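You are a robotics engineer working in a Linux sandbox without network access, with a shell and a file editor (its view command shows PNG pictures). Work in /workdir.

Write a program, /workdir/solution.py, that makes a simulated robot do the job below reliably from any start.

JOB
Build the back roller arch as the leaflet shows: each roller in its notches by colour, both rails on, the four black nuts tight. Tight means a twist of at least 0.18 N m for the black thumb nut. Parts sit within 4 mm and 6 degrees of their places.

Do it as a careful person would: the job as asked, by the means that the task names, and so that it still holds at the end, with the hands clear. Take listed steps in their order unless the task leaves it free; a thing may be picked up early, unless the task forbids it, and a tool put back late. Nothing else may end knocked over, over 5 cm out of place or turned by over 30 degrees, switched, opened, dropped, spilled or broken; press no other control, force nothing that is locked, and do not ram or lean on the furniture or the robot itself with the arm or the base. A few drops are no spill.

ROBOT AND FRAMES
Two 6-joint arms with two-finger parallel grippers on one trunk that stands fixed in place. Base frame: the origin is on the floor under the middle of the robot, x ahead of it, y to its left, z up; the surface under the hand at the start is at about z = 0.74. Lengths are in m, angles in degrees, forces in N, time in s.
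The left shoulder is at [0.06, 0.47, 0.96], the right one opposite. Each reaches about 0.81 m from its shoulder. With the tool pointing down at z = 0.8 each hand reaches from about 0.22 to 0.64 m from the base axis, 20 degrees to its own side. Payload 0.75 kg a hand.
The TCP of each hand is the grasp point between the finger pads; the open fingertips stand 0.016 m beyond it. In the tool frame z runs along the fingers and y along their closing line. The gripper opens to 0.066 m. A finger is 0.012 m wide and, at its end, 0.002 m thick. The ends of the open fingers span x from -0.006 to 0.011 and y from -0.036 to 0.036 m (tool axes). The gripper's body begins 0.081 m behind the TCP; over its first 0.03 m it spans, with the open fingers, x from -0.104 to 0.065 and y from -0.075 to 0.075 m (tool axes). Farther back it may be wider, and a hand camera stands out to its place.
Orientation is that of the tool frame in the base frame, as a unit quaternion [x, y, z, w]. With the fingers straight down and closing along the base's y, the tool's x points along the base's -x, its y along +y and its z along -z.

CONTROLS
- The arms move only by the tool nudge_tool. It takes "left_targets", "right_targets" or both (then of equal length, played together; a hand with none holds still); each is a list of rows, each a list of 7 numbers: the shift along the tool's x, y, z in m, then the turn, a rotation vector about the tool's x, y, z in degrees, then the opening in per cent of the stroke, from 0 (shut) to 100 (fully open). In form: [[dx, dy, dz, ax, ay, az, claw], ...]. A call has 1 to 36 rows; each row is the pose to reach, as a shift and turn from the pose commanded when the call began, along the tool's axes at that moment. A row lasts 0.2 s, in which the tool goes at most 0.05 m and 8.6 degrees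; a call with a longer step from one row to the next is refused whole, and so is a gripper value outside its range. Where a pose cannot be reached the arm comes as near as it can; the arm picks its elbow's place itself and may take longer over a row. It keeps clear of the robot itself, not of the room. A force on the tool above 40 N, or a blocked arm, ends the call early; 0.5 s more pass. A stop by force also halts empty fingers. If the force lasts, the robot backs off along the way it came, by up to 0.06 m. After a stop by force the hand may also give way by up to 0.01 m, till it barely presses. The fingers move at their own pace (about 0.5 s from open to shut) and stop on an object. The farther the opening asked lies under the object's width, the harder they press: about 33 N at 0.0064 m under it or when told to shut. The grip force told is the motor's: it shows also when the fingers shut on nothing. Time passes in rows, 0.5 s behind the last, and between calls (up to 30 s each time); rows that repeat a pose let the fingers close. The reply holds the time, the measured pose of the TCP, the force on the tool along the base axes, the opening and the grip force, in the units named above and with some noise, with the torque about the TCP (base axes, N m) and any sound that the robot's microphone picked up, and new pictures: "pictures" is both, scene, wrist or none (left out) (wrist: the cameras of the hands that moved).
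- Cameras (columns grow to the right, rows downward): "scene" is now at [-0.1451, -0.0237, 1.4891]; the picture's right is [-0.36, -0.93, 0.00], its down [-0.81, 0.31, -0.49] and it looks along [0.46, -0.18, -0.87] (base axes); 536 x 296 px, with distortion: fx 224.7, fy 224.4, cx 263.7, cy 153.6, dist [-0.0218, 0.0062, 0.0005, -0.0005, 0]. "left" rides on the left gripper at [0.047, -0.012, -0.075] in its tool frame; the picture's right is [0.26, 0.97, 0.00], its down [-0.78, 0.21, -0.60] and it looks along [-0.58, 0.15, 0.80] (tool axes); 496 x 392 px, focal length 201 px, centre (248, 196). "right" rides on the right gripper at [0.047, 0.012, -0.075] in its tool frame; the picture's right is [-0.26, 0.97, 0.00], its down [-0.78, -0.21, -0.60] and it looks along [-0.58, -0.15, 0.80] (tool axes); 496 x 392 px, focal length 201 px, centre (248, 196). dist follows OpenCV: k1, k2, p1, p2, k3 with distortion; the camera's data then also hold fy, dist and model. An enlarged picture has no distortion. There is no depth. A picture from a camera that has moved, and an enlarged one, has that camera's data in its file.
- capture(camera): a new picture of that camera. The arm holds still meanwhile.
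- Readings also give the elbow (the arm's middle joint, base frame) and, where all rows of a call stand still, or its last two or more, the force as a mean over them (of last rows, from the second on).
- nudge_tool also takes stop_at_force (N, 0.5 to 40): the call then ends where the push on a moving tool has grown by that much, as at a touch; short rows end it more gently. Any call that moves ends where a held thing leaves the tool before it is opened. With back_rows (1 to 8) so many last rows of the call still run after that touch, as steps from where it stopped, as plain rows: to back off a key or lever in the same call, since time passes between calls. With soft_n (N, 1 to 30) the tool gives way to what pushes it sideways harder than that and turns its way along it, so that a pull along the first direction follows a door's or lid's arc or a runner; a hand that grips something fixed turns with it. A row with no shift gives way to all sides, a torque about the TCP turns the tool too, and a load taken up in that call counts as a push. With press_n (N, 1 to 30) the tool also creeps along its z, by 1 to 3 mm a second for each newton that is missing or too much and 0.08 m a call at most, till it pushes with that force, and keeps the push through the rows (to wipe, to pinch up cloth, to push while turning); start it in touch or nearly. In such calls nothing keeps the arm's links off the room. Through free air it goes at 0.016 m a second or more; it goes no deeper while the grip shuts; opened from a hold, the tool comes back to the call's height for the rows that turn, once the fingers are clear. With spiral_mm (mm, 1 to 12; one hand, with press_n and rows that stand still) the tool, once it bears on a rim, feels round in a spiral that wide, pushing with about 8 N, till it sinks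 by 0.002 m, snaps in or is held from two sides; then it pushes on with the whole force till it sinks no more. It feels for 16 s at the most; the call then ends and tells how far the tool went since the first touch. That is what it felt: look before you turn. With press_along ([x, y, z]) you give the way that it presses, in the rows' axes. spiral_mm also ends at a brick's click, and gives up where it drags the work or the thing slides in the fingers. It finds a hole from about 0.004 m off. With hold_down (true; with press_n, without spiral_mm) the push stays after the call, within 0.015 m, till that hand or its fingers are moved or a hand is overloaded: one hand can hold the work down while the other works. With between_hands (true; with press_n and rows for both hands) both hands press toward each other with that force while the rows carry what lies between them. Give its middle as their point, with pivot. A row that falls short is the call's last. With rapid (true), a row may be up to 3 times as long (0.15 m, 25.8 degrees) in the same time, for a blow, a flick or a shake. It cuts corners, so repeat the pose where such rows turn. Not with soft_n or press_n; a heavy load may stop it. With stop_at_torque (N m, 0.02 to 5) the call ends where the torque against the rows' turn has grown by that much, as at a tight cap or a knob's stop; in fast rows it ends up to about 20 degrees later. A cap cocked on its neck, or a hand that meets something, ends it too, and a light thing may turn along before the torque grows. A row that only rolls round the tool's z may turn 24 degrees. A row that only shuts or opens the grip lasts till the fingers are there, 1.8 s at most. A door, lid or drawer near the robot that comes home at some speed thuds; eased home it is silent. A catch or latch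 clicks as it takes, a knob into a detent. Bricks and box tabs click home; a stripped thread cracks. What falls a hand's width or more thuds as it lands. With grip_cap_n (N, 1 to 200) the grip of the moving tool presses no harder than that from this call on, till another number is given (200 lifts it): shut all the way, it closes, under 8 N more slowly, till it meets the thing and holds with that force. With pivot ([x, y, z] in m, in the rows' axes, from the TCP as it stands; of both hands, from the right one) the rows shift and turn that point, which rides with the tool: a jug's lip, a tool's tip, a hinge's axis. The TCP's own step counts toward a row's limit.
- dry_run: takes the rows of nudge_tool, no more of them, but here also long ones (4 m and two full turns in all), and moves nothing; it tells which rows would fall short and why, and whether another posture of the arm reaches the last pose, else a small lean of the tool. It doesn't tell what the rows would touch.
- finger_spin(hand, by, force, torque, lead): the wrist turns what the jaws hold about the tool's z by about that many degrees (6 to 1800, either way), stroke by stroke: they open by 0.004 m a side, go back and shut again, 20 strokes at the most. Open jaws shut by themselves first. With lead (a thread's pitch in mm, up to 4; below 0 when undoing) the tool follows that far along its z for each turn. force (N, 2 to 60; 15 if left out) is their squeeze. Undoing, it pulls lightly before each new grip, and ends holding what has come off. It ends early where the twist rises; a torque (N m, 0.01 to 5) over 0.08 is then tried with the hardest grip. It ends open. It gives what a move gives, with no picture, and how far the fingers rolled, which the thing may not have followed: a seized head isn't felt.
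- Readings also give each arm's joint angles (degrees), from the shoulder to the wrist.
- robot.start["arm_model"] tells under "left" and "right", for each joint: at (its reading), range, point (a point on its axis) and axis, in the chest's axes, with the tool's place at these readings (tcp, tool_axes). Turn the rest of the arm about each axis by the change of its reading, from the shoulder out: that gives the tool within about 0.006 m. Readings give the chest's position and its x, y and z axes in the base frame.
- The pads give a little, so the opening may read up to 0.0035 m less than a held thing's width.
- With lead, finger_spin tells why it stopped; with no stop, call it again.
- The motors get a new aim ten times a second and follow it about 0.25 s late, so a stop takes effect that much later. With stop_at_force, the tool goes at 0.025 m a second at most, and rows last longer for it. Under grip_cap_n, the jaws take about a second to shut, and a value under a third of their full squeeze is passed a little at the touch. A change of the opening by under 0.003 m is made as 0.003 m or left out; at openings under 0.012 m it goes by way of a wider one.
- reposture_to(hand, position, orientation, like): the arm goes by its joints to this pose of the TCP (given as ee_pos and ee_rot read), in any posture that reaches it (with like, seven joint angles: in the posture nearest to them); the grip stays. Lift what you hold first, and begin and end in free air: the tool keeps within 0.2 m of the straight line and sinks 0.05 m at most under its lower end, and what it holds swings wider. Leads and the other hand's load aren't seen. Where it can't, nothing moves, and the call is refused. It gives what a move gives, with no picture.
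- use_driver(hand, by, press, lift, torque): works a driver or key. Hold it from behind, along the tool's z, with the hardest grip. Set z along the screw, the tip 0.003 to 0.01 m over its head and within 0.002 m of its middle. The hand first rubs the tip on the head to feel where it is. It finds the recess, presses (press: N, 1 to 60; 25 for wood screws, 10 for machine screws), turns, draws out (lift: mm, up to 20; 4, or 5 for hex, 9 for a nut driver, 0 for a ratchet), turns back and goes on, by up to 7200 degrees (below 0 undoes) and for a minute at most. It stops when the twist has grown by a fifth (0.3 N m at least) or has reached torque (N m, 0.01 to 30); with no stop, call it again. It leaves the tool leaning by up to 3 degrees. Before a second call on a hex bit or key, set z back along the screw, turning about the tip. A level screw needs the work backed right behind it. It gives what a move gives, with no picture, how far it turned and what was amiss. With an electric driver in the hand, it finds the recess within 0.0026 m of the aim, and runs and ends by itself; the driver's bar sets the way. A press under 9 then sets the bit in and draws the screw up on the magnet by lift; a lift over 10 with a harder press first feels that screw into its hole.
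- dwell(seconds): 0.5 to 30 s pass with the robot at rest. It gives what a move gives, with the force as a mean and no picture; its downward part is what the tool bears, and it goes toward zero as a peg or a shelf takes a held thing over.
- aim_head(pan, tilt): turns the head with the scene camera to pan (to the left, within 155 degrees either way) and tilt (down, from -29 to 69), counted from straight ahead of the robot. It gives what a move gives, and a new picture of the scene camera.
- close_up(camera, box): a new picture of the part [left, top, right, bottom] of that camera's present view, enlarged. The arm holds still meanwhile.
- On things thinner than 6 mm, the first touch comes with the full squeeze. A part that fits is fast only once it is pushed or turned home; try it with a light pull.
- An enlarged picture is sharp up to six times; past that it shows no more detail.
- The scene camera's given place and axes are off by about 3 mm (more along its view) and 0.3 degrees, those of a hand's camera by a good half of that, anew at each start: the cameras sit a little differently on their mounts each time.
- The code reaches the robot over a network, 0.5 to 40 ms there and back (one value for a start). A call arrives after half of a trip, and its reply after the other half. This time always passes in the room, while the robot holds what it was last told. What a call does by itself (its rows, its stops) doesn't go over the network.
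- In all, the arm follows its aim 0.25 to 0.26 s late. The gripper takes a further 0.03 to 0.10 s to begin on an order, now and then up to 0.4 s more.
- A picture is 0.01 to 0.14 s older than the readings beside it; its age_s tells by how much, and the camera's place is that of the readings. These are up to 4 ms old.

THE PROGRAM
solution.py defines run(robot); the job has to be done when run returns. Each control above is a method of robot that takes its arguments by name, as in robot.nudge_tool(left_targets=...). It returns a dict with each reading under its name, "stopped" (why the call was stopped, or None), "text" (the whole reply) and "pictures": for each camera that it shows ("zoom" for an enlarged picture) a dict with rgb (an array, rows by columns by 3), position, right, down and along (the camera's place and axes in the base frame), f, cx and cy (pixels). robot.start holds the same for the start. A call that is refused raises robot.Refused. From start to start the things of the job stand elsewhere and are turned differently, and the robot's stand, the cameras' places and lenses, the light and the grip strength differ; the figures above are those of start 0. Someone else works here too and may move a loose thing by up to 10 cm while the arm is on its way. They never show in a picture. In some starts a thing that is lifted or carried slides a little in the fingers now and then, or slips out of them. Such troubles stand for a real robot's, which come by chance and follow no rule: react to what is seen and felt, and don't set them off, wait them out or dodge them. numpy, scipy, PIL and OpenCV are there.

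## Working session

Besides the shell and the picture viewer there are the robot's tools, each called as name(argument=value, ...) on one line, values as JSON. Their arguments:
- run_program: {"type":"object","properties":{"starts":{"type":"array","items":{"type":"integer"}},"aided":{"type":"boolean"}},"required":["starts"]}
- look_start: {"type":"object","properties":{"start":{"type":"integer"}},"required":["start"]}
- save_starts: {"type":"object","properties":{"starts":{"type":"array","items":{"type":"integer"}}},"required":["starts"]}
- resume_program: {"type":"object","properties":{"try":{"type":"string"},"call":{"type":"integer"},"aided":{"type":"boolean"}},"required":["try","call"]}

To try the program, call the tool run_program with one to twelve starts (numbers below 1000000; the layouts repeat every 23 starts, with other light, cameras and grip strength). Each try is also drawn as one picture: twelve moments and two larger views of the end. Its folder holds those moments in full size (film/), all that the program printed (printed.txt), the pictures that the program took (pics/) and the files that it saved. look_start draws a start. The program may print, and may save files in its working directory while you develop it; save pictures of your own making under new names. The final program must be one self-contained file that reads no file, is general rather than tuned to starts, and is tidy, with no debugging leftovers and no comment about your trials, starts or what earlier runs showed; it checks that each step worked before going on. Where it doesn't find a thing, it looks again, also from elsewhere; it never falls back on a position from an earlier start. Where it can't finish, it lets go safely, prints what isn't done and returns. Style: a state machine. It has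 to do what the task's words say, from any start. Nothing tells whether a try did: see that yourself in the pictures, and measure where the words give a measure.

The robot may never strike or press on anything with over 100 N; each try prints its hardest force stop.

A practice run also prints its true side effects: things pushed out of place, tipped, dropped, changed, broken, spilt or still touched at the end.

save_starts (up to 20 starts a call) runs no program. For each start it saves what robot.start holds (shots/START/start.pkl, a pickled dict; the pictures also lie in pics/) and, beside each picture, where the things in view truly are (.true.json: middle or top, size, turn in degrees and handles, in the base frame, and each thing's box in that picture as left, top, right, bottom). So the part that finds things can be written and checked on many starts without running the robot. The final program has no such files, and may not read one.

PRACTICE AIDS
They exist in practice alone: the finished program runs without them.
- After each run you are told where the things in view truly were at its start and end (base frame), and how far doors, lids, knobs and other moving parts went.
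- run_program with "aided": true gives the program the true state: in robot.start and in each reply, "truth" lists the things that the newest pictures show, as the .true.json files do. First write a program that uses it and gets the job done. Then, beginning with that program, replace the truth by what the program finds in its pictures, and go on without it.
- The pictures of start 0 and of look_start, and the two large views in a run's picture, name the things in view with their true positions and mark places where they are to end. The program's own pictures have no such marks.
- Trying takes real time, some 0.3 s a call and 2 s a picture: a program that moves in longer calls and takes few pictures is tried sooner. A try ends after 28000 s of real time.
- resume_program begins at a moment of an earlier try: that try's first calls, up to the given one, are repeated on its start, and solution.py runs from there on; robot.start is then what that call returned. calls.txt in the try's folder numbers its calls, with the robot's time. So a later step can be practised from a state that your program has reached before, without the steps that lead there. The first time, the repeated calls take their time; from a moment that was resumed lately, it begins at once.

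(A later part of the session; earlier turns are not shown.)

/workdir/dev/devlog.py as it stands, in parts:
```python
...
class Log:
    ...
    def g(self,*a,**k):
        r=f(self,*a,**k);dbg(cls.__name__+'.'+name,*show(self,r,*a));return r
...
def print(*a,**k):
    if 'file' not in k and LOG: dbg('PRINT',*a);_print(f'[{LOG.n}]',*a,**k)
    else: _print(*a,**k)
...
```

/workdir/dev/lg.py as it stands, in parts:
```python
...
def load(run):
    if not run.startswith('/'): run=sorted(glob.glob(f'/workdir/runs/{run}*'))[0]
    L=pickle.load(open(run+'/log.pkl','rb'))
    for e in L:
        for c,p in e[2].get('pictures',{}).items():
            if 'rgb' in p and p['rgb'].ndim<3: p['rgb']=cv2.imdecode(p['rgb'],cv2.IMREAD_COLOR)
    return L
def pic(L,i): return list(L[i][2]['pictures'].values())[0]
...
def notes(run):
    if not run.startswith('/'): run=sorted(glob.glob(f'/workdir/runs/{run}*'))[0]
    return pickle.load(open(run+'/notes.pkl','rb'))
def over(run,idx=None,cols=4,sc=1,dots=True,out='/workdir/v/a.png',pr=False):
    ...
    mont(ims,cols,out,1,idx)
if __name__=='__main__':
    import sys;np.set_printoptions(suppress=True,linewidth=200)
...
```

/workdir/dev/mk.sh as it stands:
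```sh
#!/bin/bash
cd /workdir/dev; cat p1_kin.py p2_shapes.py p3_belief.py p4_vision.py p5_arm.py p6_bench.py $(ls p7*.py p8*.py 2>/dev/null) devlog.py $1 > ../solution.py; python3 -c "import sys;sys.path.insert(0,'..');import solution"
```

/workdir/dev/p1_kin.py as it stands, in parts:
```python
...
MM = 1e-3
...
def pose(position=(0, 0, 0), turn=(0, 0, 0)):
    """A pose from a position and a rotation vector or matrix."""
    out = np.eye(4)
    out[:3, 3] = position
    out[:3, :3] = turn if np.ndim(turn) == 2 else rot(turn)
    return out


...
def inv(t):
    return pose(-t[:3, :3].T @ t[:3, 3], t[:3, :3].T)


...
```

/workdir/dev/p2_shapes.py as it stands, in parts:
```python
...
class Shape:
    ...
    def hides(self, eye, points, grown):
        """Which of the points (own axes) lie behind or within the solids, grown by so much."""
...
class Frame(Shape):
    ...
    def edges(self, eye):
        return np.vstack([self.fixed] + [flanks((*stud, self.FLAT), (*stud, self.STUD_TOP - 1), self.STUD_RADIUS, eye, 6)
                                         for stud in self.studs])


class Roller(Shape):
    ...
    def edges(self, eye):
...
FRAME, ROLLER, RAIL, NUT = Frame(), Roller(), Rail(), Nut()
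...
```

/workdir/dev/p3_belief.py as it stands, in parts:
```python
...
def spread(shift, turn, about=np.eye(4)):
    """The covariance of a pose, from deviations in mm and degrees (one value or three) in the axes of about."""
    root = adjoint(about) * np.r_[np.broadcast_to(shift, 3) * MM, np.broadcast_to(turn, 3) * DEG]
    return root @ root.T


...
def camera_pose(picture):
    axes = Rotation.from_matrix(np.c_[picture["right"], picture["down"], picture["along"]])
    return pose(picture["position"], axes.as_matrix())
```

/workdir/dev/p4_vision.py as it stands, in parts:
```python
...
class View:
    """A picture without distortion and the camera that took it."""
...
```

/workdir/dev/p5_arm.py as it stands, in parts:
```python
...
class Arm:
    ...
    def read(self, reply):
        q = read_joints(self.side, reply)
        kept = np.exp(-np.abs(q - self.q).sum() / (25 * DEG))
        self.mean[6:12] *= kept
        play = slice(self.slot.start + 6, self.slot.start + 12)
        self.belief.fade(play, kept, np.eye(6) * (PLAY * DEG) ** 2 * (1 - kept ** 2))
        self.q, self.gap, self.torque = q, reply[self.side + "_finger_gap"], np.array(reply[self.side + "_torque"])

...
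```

View /workdir/v/a.png

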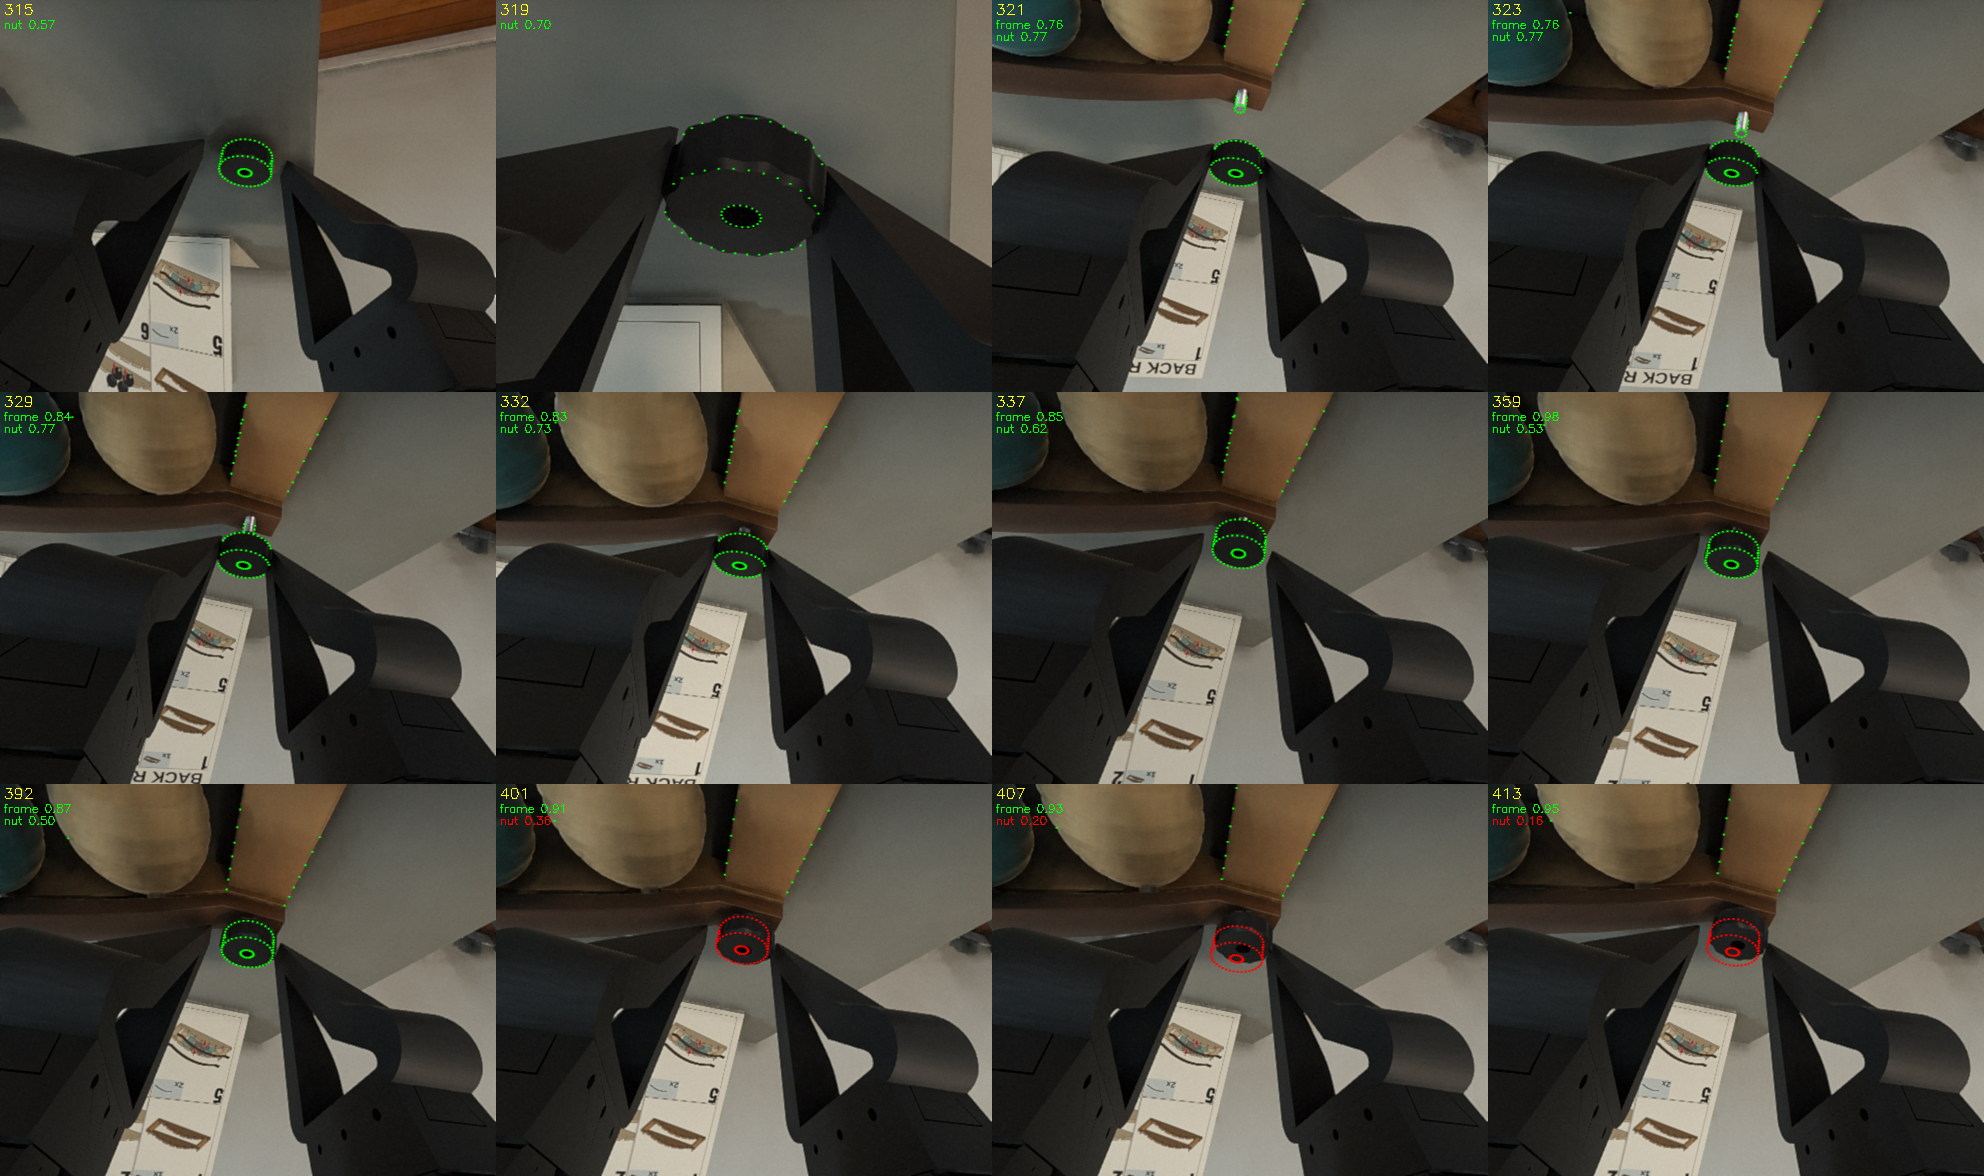

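```bash
cd /workdir/runs; cut -c1-200 016_start6/dbg.txt | sed -n 1,16p; echo; cut -c1-200 016_start3/dbg.txt | sed -n 1,24p; grep -n -A12 'NutFit.plan' 016_start3/dbg.txt | cut -c1-200 | head -40; cd ../dev;  python3 - <<'E'
from lg import *
import cv2
over('016_start6',[26,33],2,1,out='/workdir/v/b1.png')
L=load('016_start3')
print([i for i,e in enumerate(L) if e[0] in('capture','close_up') and (36<=i<=50 or 340<=i<=352 or 512<=i<=531)])
E
```

```text
[6 t12] Bench.look_from_head missing []
[6 t12] FrameShift.best_place [570.15  -5.8  740.92  -0.16  -0.05  87.08] [534.15 -11.8  740.     0.     0.    91.08]
[9 t32] Skill.sight frame [0.68 0.68]
[11 t34] Skill.sight frame [0.72 0.73]
[13 t37] Skill.sight frame [0.77 0.78]
[17 t43] Skill.pick frame right 15.70 [569.08  -7.   740.95]
[19 t46] Skill.follow_held [0.78 0.79] in hand [ 0.03 -0.06 -1.87] d [ 0.4 -2.1 -0.6  0.1 -0.3  0.1] miss [0.]
[24 t53] Skill.sight frame [0.66 0.67]
[24 t53] FrameShift.work [538.42 -16.92 740.04  -0.05  -0.15  90.59]
[24 t53] RollerFit.plan right black roller right 10.00 15.00
[26 t60] PRINT Trouble: the black roller is not where it was
[31 t68] Bench.look_from_head missing []
[31 t68] RollerFit.plan right black roller right 10.00 15.00
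[33 t80] PRINT Trouble: the black roller is not where it was
[38 t89] Bench.look_from_head missing []
[38 t89] RollerFit.plan right black roller right 10.00 15.00

[6 t13] Bench.look_from_head missing ['nut']
[6 t13] FrameShift.best_place [551.54  -2.94 743.42  -0.1    0.    92.24] [539.54  -2.94 740.     0.     0.    90.24]
[8 t32] Skill.sight frame [0.78 0.78]
[10 t35] Skill.sight frame [0.7 0.7]
[15 t42] Skill.sight frame [0.73 0.73]
[18 t47] Skill.pick frame right 15.70 [552.35  -2.38 743.38]
[20 t48] Skill.follow_held [0.73 0.81] in hand [1.41 0.   1.41] d [-0.1  0.7 -0.8  0.4  0.4  0.3] miss [0.]
[25 t56] Skill.sight frame [0.77 0.77]
[25 t56] FrameShift.work [544.98  -6.01 740.35  -0.07   0.01  89.95]
[25 t56] RollerFit.plan right black roller right 15.00 15.00
[27 t63] Skill.sight black roller [0.8  0.58]
[29 t66] Skill.sight black roller [0.72 0.63]
[34 t72] Skill.sight black roller [0.69 0.71]
[35 t74] Skill.pick black roller right 43.00 [393.56 -78.59 769.85]
[37 t77] Skill.follow_held [0.75 0.83] in hand [-0.76  0.07  0.5 ] d [-0.5 -1.2  0.2  0.1 -0.  -1.5] miss [-47.1 153.4  35.5 -51.3 153.5  33. ]
[39 t82] Skill.follow_held [0.81 0.81] in hand [-1.08  0.11  0.72] d [ 0.1 -0.1 -0.1 -0.1 -0.   0.1] miss [-0.2  0.6 51.3 -0.5  0.6 51.2]
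[41 t85] Skill.follow_held [0.81 0.86] in hand [-1.08  0.11  0.78] d [ 0. -0. -0.  0. -0.  0.] miss [ 0.5  0.9 18.5  0.7  0.9 18.1]
[43 t88] Skill.follow_held [0.81 0.81] in hand [-1.09  0.11  0.82] d [ 0.   0.  -0.1  0.3  0.   0. ] miss [-0.8  0.2  1.1 -1.   0.2  0.6]
[48 t96] PRINT Trouble: the black roller lies beside its notches
[53 t104] Bench.look_from_head missing ['nut']
[53 t104] RollerFit.plan left black roller left 15.00 -15.00
[55 t117] Skill.sight black roller [0.81 0.53]
[57 t120] Skill.sight black roller [0.78 0.6 ]
[63 t128] Skill.sight black roller [0.72 0.66]
124:[348 t584] NutFit.plan far left nut left 15.00 15.22 90.00
125-[350 t592] PRINT Trouble: the nut is not where it was
126-[355 t600] Bench.look_from_head missing []
127:[355 t600] NutFit.plan far left nut left 15.00 15.22 90.00
128-[357 t607] Skill.sight nut [0.79 0.66]
129-[359 t610] Skill.sight nut [nan 0.7]
130-[366 t619] Skill.sight nut [ nan 0.71]
131-[367 t620] Skill.pick nut left 24.60 [531.52 269.98 739.82]
132-[369 t623] Skill.follow_held [ nan 0.77] in hand [-0.68  0.19  0.69] d [-0.7 -0.5  0.2  1.6 -3.1 -0.1] miss [109.8  69.6  12.3]
133-[370 t623] Skill.follow_held [0.77 0.67] in hand [-0.45  0.17  0.36] d [ 0.3  0.1  0.3 -0.   0.2  0. ] miss [109.9  69.9  12.6]
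134-[372 t631] Skill.follow_held [0.77 0.76] in hand [-0.5   0.18  0.35] d [-0.1 -0.1 -0.2 -0.  -0.1 -0. ] miss [ 1.4 -3.1 42.9]
135-[374 t633] Skill.follow_held [0.72 0.76] in hand [-0.58  0.19  0.43] d [-0.1 -0.1 -0.1  0.  -0.1 -0. ] miss [ 1.2 -1.6 24.4]
136-[380 t641] Skill.follow_held [ nan 0.72] in hand [-0.61  0.2   0.51] d [-0.  -0.  -0.1 -0.  -0.  -0. ] miss [ 0.2  0.1 16.1]
137-[383 t645] Skill.follow_held [ nan 0.66] in hand [-0.89  0.26  0.67] d [ 0.2  0.1 -0.   1.4 -2.9  0. ] miss [ 0.6 -0.1  4.9]
138-[386 t654] stroke left 20.00 25.24 110.00
139-[390 t662] NutFit.regrip [ nan 0.61] [0.16 0.13 5.54] off [-0.7 -0.4 -0.8  0.1 -0.2  0.2] 25.00 frame [547.9  -5.9  90.2]
--
157:[519 t983] NutFit.plan far left nut left 25.00 25.57 110.00
158-[522 t994] PRINT Trouble: the nut is not where it was
159-[527 t1003] Bench.look_from_head missing []
160:[527 t1003] NutFit.plan far left nut left 25.00 25.57 110.00
161-[530 t1012] PRINT Trouble: the nut is not where it was
162-[535 t1021] Bench.look_from_head missing []
163:[535 t1021] NutFit.plan far left nut left 25.00 25.57 110.00
164-[538 t1031] PRINT Trouble: the nut is not where it was
165-[543 t1040] Bench.look_from_head missing []
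166:[543 t1040] NutFit.plan far left nut left 25.00 25.56 110.00
167-[545 t1049] PRINT Trouble: the nut is not where it was
168-[550 t1058] Bench.look_from_head missing []
169:[550 t1058] NutFit.plan far left nut left 25.00 25.56 110.00
170-[552 t1067] PRINT Trouble: the nut is not where it was
171-[557 t1075] Bench.look_from_head missing []
172:[557 t1075] NutFit.plan far left nut left 25.00 25.56 110.00
173-[559 t1084] PRINT Trouble: the nut is not where it was
174-[564 t1093] Bench.look_from_head missing []
175:[564 t1093] NutFit.plan far left nut left 25.00 25.56 110.00
176-[566 t1102] PRINT Trouble: the nut is not where it was
177-[571 t1110] Bench.look_from_head missing []
178:[571 t1110] NutFit.plan far left nut left 25.00 25.56 110.00
179-[573 t1119] PRINT Trouble: the nut is not where it was
[37, 39, 41, 43, 48, 341, 342, 346, 347, 348, 350, 517, 518, 519, 522, 525, 526, 527, 530]
```

```bash
cd /workdir/dev;  python3 - <<'E'
from lg import *
import cv2
np.set_printoptions(precision=2,suppress=True,linewidth=200)
over('016_start6',[26,22,24],3,1,out='/workdir/v/b1.png')
over('016_start3',[43,48,27,350,522,530],3,1,out='/workdir/v/b2.png')
cv2.imwrite('/workdir/v/a.png',np.vstack([cv2.imread('/workdir/v/b1.png'),cv2.imread('/workdir/v/b2.png')]))
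for n in notes('016_start3'):
    if n[1] in (48,) : print(n[:5] if n[0]=='track' else (n[:5],n[6],n[7]))
E
```

```text
Traceback (most recent call last):
  File "<stdin>", line 4, in <module>
  File "/workdir/dev/lg.py", line 33, in over
    im=pic(L,i)['rgb'];im=cv2.resize(im,None,fx=sc,fy=sc,interpolation=cv2.INTER_CUBIC if sc>=1 else cv2.INTER_AREA);y=28
       ~~~^^^^^
  File "/workdir/dev/lg.py", line 9, in pic
    def pic(L,i): return list(L[i][2]['pictures'].values())[0]
                         ~~~~~~~~~~~~~~~~~~~~~~~~~~~~~~~~~~^^^
IndexError: list index out of range
```

View /workdir/v/a.png

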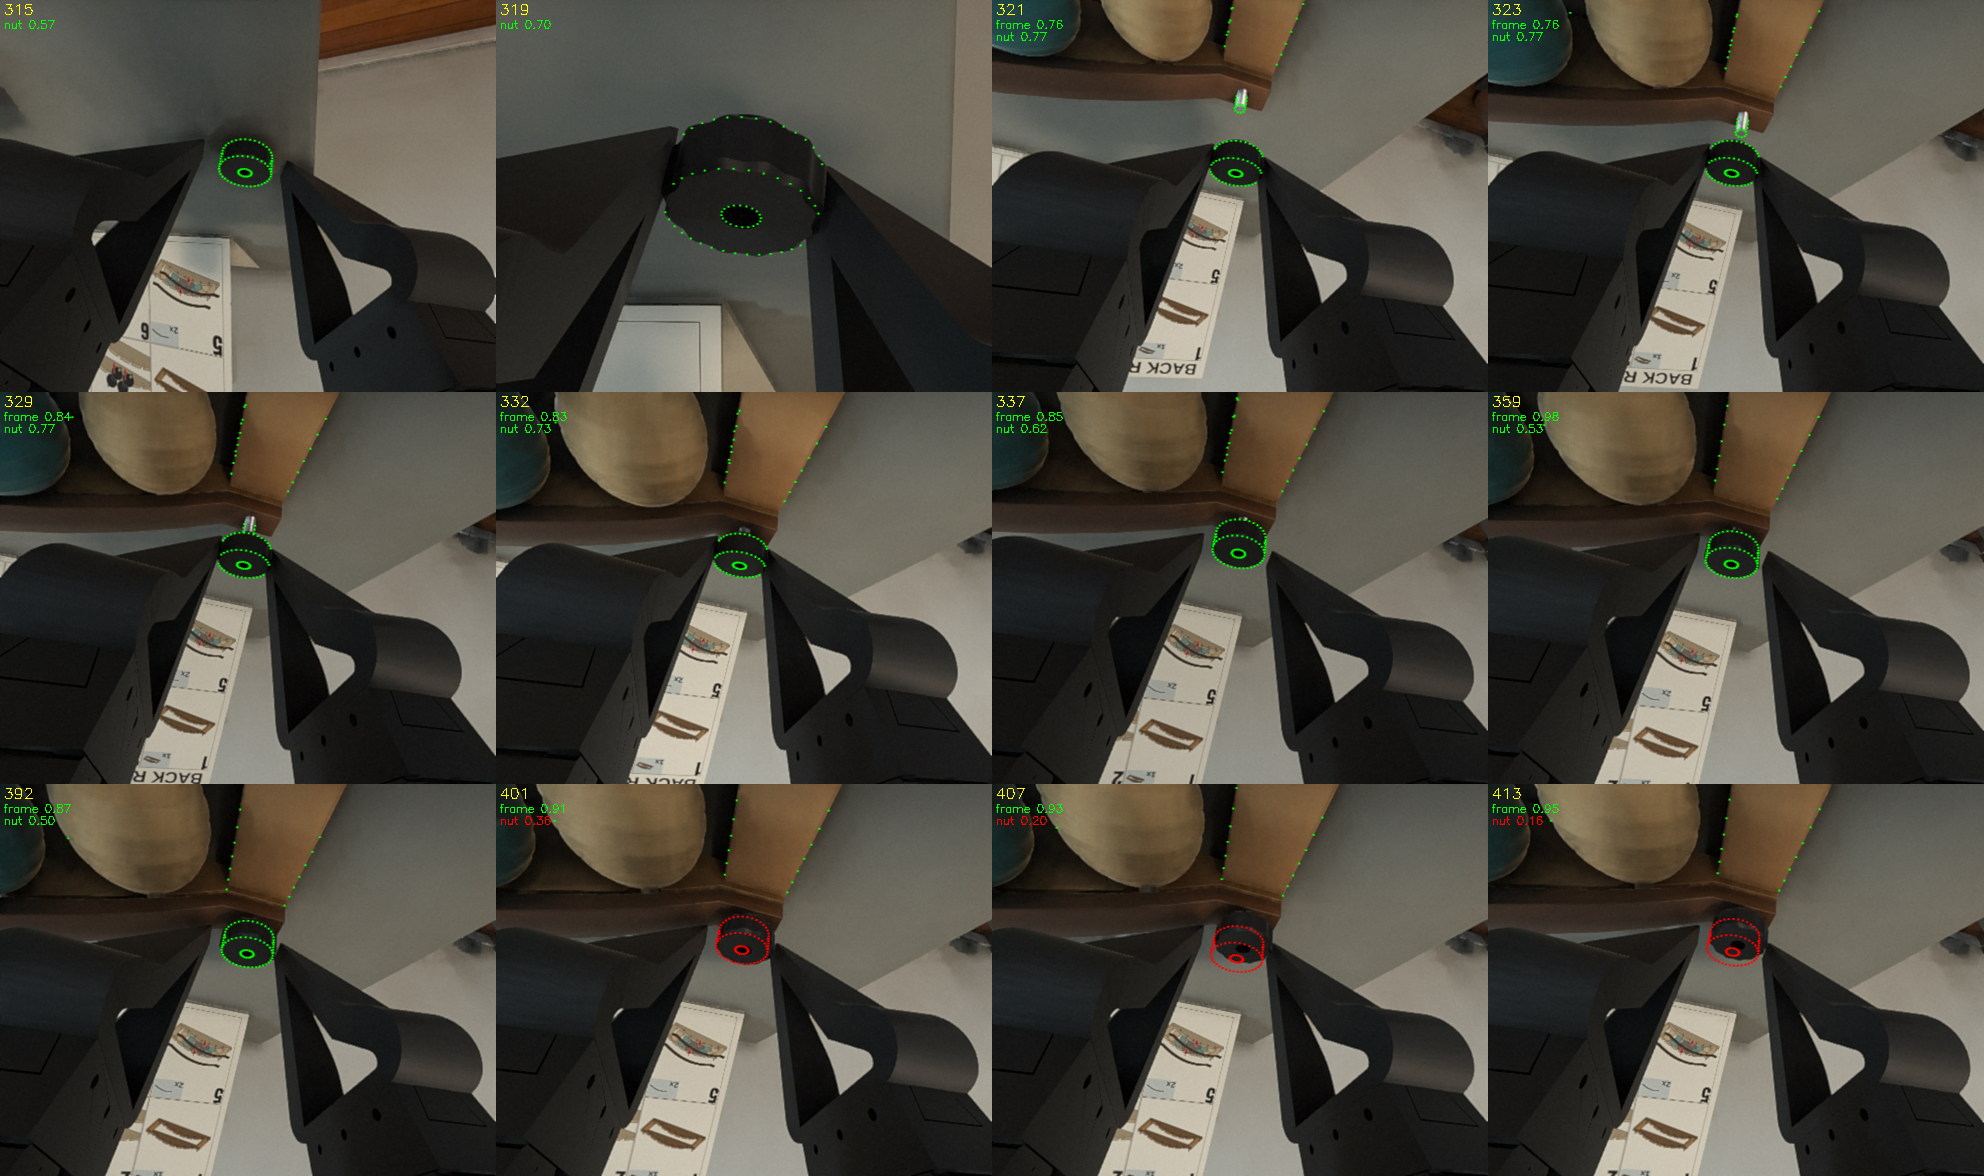

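```bash
cd /workdir/dev;  python3 - <<'E'
from lg import *
import cv2
np.set_printoptions(precision=2,suppress=True,linewidth=200)
over('016_start6',[26,33,24],3,1,out='/workdir/v/b1.png')
over('016_start3',[43,48,27,350,522,530],3,1,out='/workdir/v/b2.png')
cv2.imwrite('/workdir/v/a.png',np.vstack([cv2.imread('/workdir/v/b1.png'),cv2.imread('/workdir/v/b2.png')]))
for n in notes('016_start3'):
    if n[1] in (48,) : print(n[:5] if n[0]=='track' else (n[:5],n[6],n[7]))
E
```

```text
(('fit', 48, 'frame', np.float64(0.8391012526202587), 340), array([-0.22,  0.42,  0.15,  0.03,  0.04,  0.05]), array([0.11, 0.1 , 0.14, 0.06, 0.04, 0.04]))
(('fit', 48, 'frame', np.float64(0.8387658168607446), 340), array([-0.34,  0.48,  0.24,  0.  ,  0.01,  0.08]), array([0.12, 0.11, 0.15, 0.06, 0.04, 0.05]))
('track', 48, 'frame', np.float64(0.8391012526202587), array([-0.09,  0.15,  0.01, -0.01, -0.01,  0.03]))
(('fit', 48, 'black roller', np.float64(0.7053052215456491), 90), array([ 0.07, -1.12, -0.74,  0.28, -0.  , -0.51]), array([0.11, 0.31, 0.37, 0.34, 0.11, 0.15]))
(('fit', 48, 'black roller', np.float64(0.7581250351694662), 92), array([ 0.25, -1.23, -2.18, -2.09, -0.  , -0.83]), array([0.11, 0.28, 0.38, 0.38, 0.11, 0.16]))
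('track', 48, 'black roller', np.float64(0.7581250351694662), array([ 0.25, -1.23, -2.18, -2.09, -0.  , -0.83]))
```

View /workdir/v/a.png

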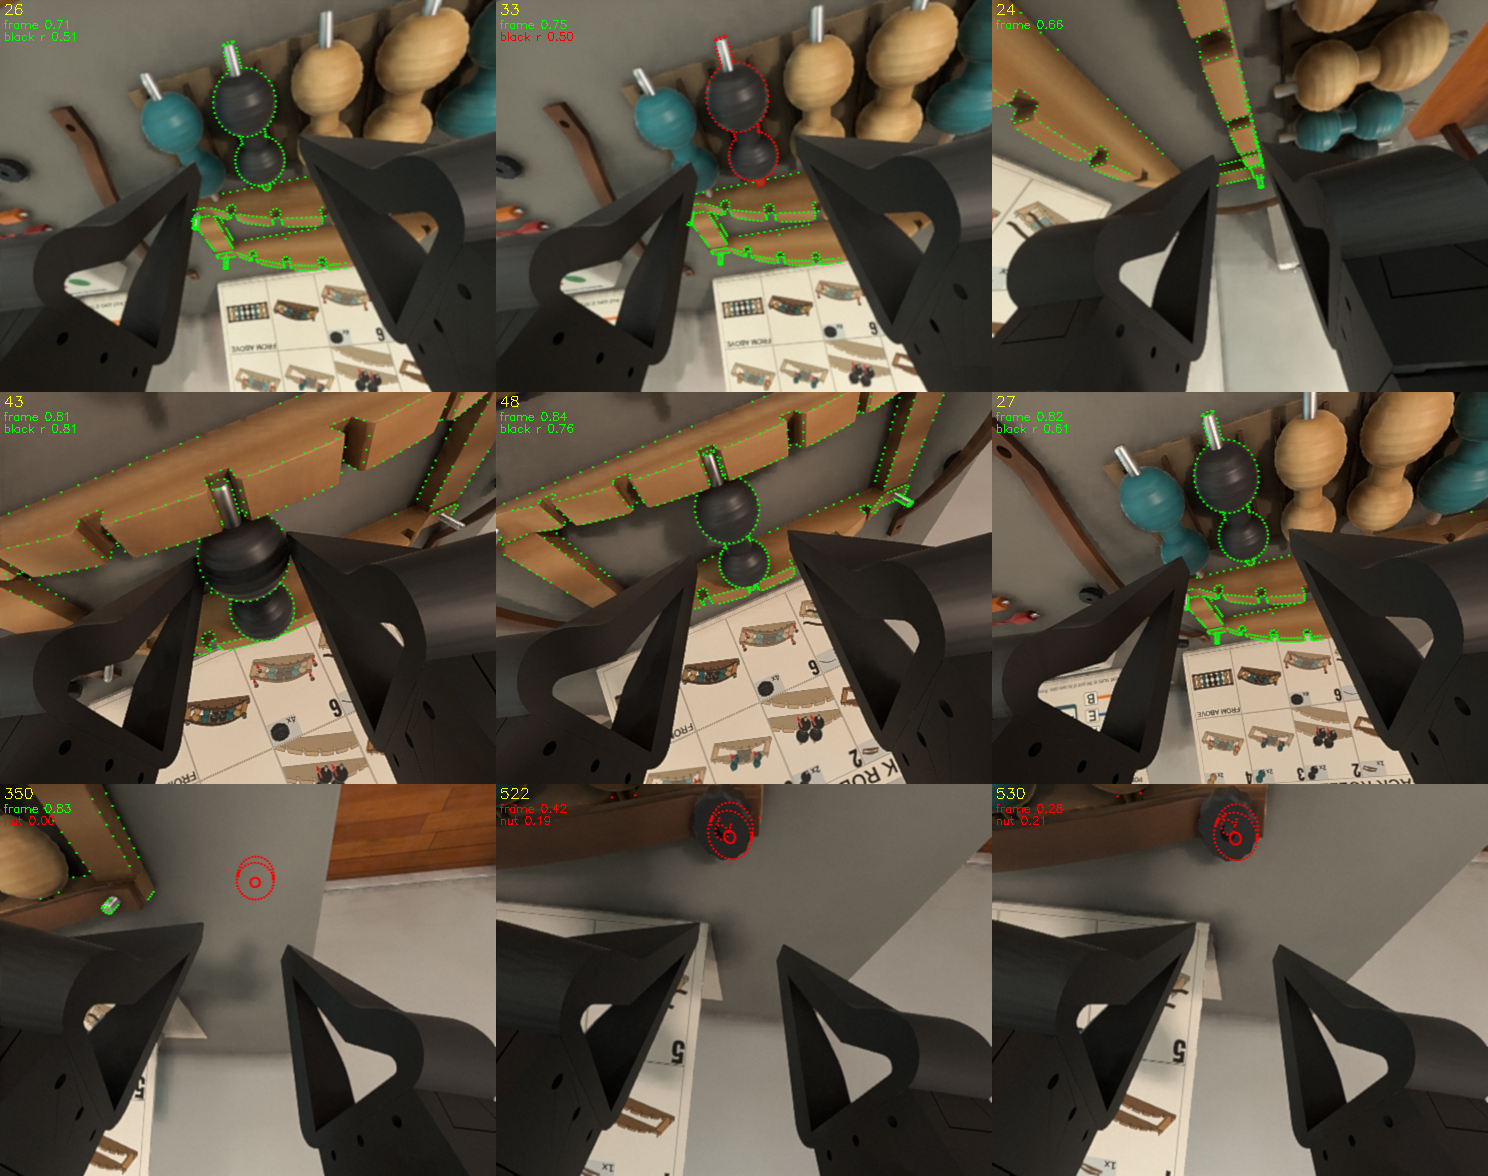

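```bash
cd /workdir/dev; cat vt.py; cat > t3.py <<'E'
import sys,pickle,glob
sys.path.insert(0,'/workdir')
from lg import load,notes,pic
import numpy as np,cv2
src=''.join(open(f).read() for f in ['p1_kin.py','p2_shapes.py','p3_belief.py','p4_vision.py'])
exec(src)
np.set_printoptions(precision=2,suppress=True,linewidth=200)
class Cam:
    def __init__(s,p): s.pose=camera_pose(p);s.mean=np.eye(4)
SH={'frame':(FRAME,'wood'),'rail':(RAIL,'brown'),'nut':(NUT,'black')}
def dataset(runs,per=14):
    rs=np.random.default_rng(1);D=[]
    for run in runs:
        L=load(run);N=[n for n in notes(run) if n[0]=='fit' and n[3]>.45 and n[4]>40]
        by={}
        for n in N: by.setdefault((n[2],L[n[1]][1]['camera']=='scene'),{})[n[1],round(n[8][0,3]/.02)]=n
        for key,d in by.items():
            v=list(d.values())
            for k in rs.permutation(len(v))[:per//2 if key[1] else per]: D.append((run,key,v[k],pic(L,v[k][1])))
    return D
class F2(Fit):
    def choose_edges(s,place):
        e=s.shape.edges(inv(place)[:3,3]/MM);p=e[:,:3]*MM
        k=np.linalg.norm(p[:,None]-s.covers[None],axis=-1).min(1)<.0025
        k&=~s.shape.hides(inv(place)[:3,3],p,-.45*MM)
        s.points,s.tangents=p[k],e[k,3:]
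def evaluate(D):
    rs=np.random.default_rng(2);R={}
    for run,key,n,p in D:
        shape,col=SH.get(key[0]) or (ROLLER,key[0].split()[0])
        v=View(p,Cam(p))
        t=F2(v,shape,col,n[8],spread(.7,.5),n[9])
        a=rs.random()*6.28;off=pose((np.cos(a)*.03,np.sin(a)*.03,0),(0,0,rs.normal()*.3))
        f=F2(v,shape,col,n[8]@off,spread((4,4,.5),(.5,.5,2)),n[9])
        if np.linalg.norm(f.pose[:3,3]-n[8][:3,3])<.008 or f.count<25: f.quality=0
        R.setdefault(key,[]).append((t.quality,f.quality))
    for key in sorted(R):
        r=np.array(R[key]);print(f'{key[0]:13s}{"scene" if key[1] else "wrist"} {len(r):3d} true',np.percentile(r[:,0],[0,10,50]),'false',np.percentile(r[:,1],[50,90,100]))
if __name__=='__main__':
    D=dataset(['016_start1','016_start3','016_start6','016_start9'])
    pickle.dump(D,open('/tmp/D.pkl','wb'))
    evaluate(D)
    old=View.__init__
    for off,gain in ((40,1.0),(15,1.0)):
        def init(s,p,*a):
            old(s,p,*a);rgb=p['rgb'].astype(np.float32);g=rgb@np.float32([.3,.55,.15])
            tab=100/ (s.layers[...,0].mean()/g.mean())
            l=np.log(cv2.GaussianBlur(rgb,(0,0),.7)/tab*100+off)*(100+off)*gain
            grey=l@np.float32([.3,.55,.15]);s.layers=np.float32(np.dstack([grey,1.4*(l[...,0]-grey),1.4*(l[...,2]-grey)]))
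        View.__init__=init;print(off,gain);evaluate(D)
E
time python3 t3.py
```

```text
from lg import *
import time
for f in ('p1_kin','p2_shapes','p3_belief','p4_vision','p5_arm'): exec(open(f+'.py').read())
np.set_printoptions(precision=2,suppress=True,linewidth=220)
def draw(im,view,fit,col=(0,255,0),sc=1):
    px,n,_,_,sh=fit.project(fit.pose)
    for u in px[sh]*sc-.5: cv2.circle(im,(int(u[0]*16),int(u[1]*16)),10,col,-1,cv2.LINE_AA,4)
beige roller wrist  36 true [0.73 0.78 0.83] false [0.24 0.38 0.52]
beige roller scene  27 true [0.82 0.83 0.86] false [0.3  0.35 0.41]
black roller wrist  56 true [0.51 0.55 0.77] false [0.24 0.39 0.49]
black roller scene  26 true [0.64 0.66 0.71] false [0.28 0.47 0.66]
frame        wrist  56 true [0.57 0.73 0.79] false [0.23 0.41 0.51]
frame        scene  28 true [0.78 0.79 0.81] false [0.23 0.4  0.45]
nut          wrist  28 true [0.51 0.56 0.65] false [0.16 0.28 0.61]
nut          scene  28 true [0.55 0.66 0.86] false [0.2  0.46 0.54]
rail         wrist  28 true [0.61 0.66 0.76] false [0.23 0.39 0.55]
rail         scene  28 true [0.7  0.72 0.81] false [0.3  0.57 0.72]
teal roller  wrist  42 true [0.76 0.79 0.83] false [0.27 0.4  0.47]
teal roller  scene  26 true [0.74 0.82 0.84] false [0.32 0.41 0.51]
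40 1.0
beige roller wrist  36 true [0.73 0.76 0.82] false [0.27 0.42 0.45]
beige roller scene  27 true [0.78 0.81 0.84] false [0.34 0.41 0.48]
black roller wrist  56 true [0.6  0.61 0.77] false [0.29 0.45 0.54]
black roller scene  26 true [0.75 0.77 0.8 ] false [0.39 0.56 0.62]
frame        wrist  56 true [0.61 0.72 0.77] false [0.22 0.42 0.46]
frame        scene  28 true [0.78 0.8  0.83] false [0.27 0.44 0.5 ]
nut          wrist  28 true [0.64 0.66 0.73] false [0.2  0.37 0.65]
nut          scene  28 true [0.71 0.74 0.84] false [0.21 0.49 0.56]
rail         wrist  28 true [0.59 0.67 0.77] false [0.23 0.48 0.58]
rail         scene  28 true [0.73 0.76 0.83] false [0.33 0.66 0.72]
teal roller  wrist  42 true [0.73 0.76 0.81] false [0.29 0.41 0.56]
teal roller  scene  26 true [0.73 0.81 0.82] false [0.37 0.48 0.5 ]
15 1.0
beige roller wrist  36 true [0.72 0.76 0.82] false [0.3  0.41 0.47]
beige roller scene  27 true [0.76 0.79 0.82] false [0.36 0.46 0.53]
black roller wrist  56 true [0.6  0.63 0.77] false [0.33 0.47 0.53]
black roller scene  26 true [0.75 0.77 0.8 ] false [0.39 0.59 0.67]
frame        wrist  56 true [0.59 0.72 0.76] false [0.24 0.43 0.48]
frame        scene  28 true [0.77 0.79 0.83] false [0.28 0.43 0.5 ]
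nut          wrist  28 true [0.67 0.68 0.74] false [0.26 0.44 0.65]
nut          scene  28 true [0.73 0.76 0.82] false [0.19 0.53 0.57]
rail         wrist  28 true [0.58 0.66 0.77] false [0.27 0.51 0.59]
rail         scene  28 true [0.71 0.75 0.82] false [0.36 0.67 0.72]
teal roller  wrist  42 true [0.7  0.74 0.79] false [0.33 0.43 0.58]
teal roller  scene  26 true [0.72 0.77 0.8 ] false [0.36 0.49 0.53]
real	2m3.238s
user	3m57.347s
sys	0m2.582s
```

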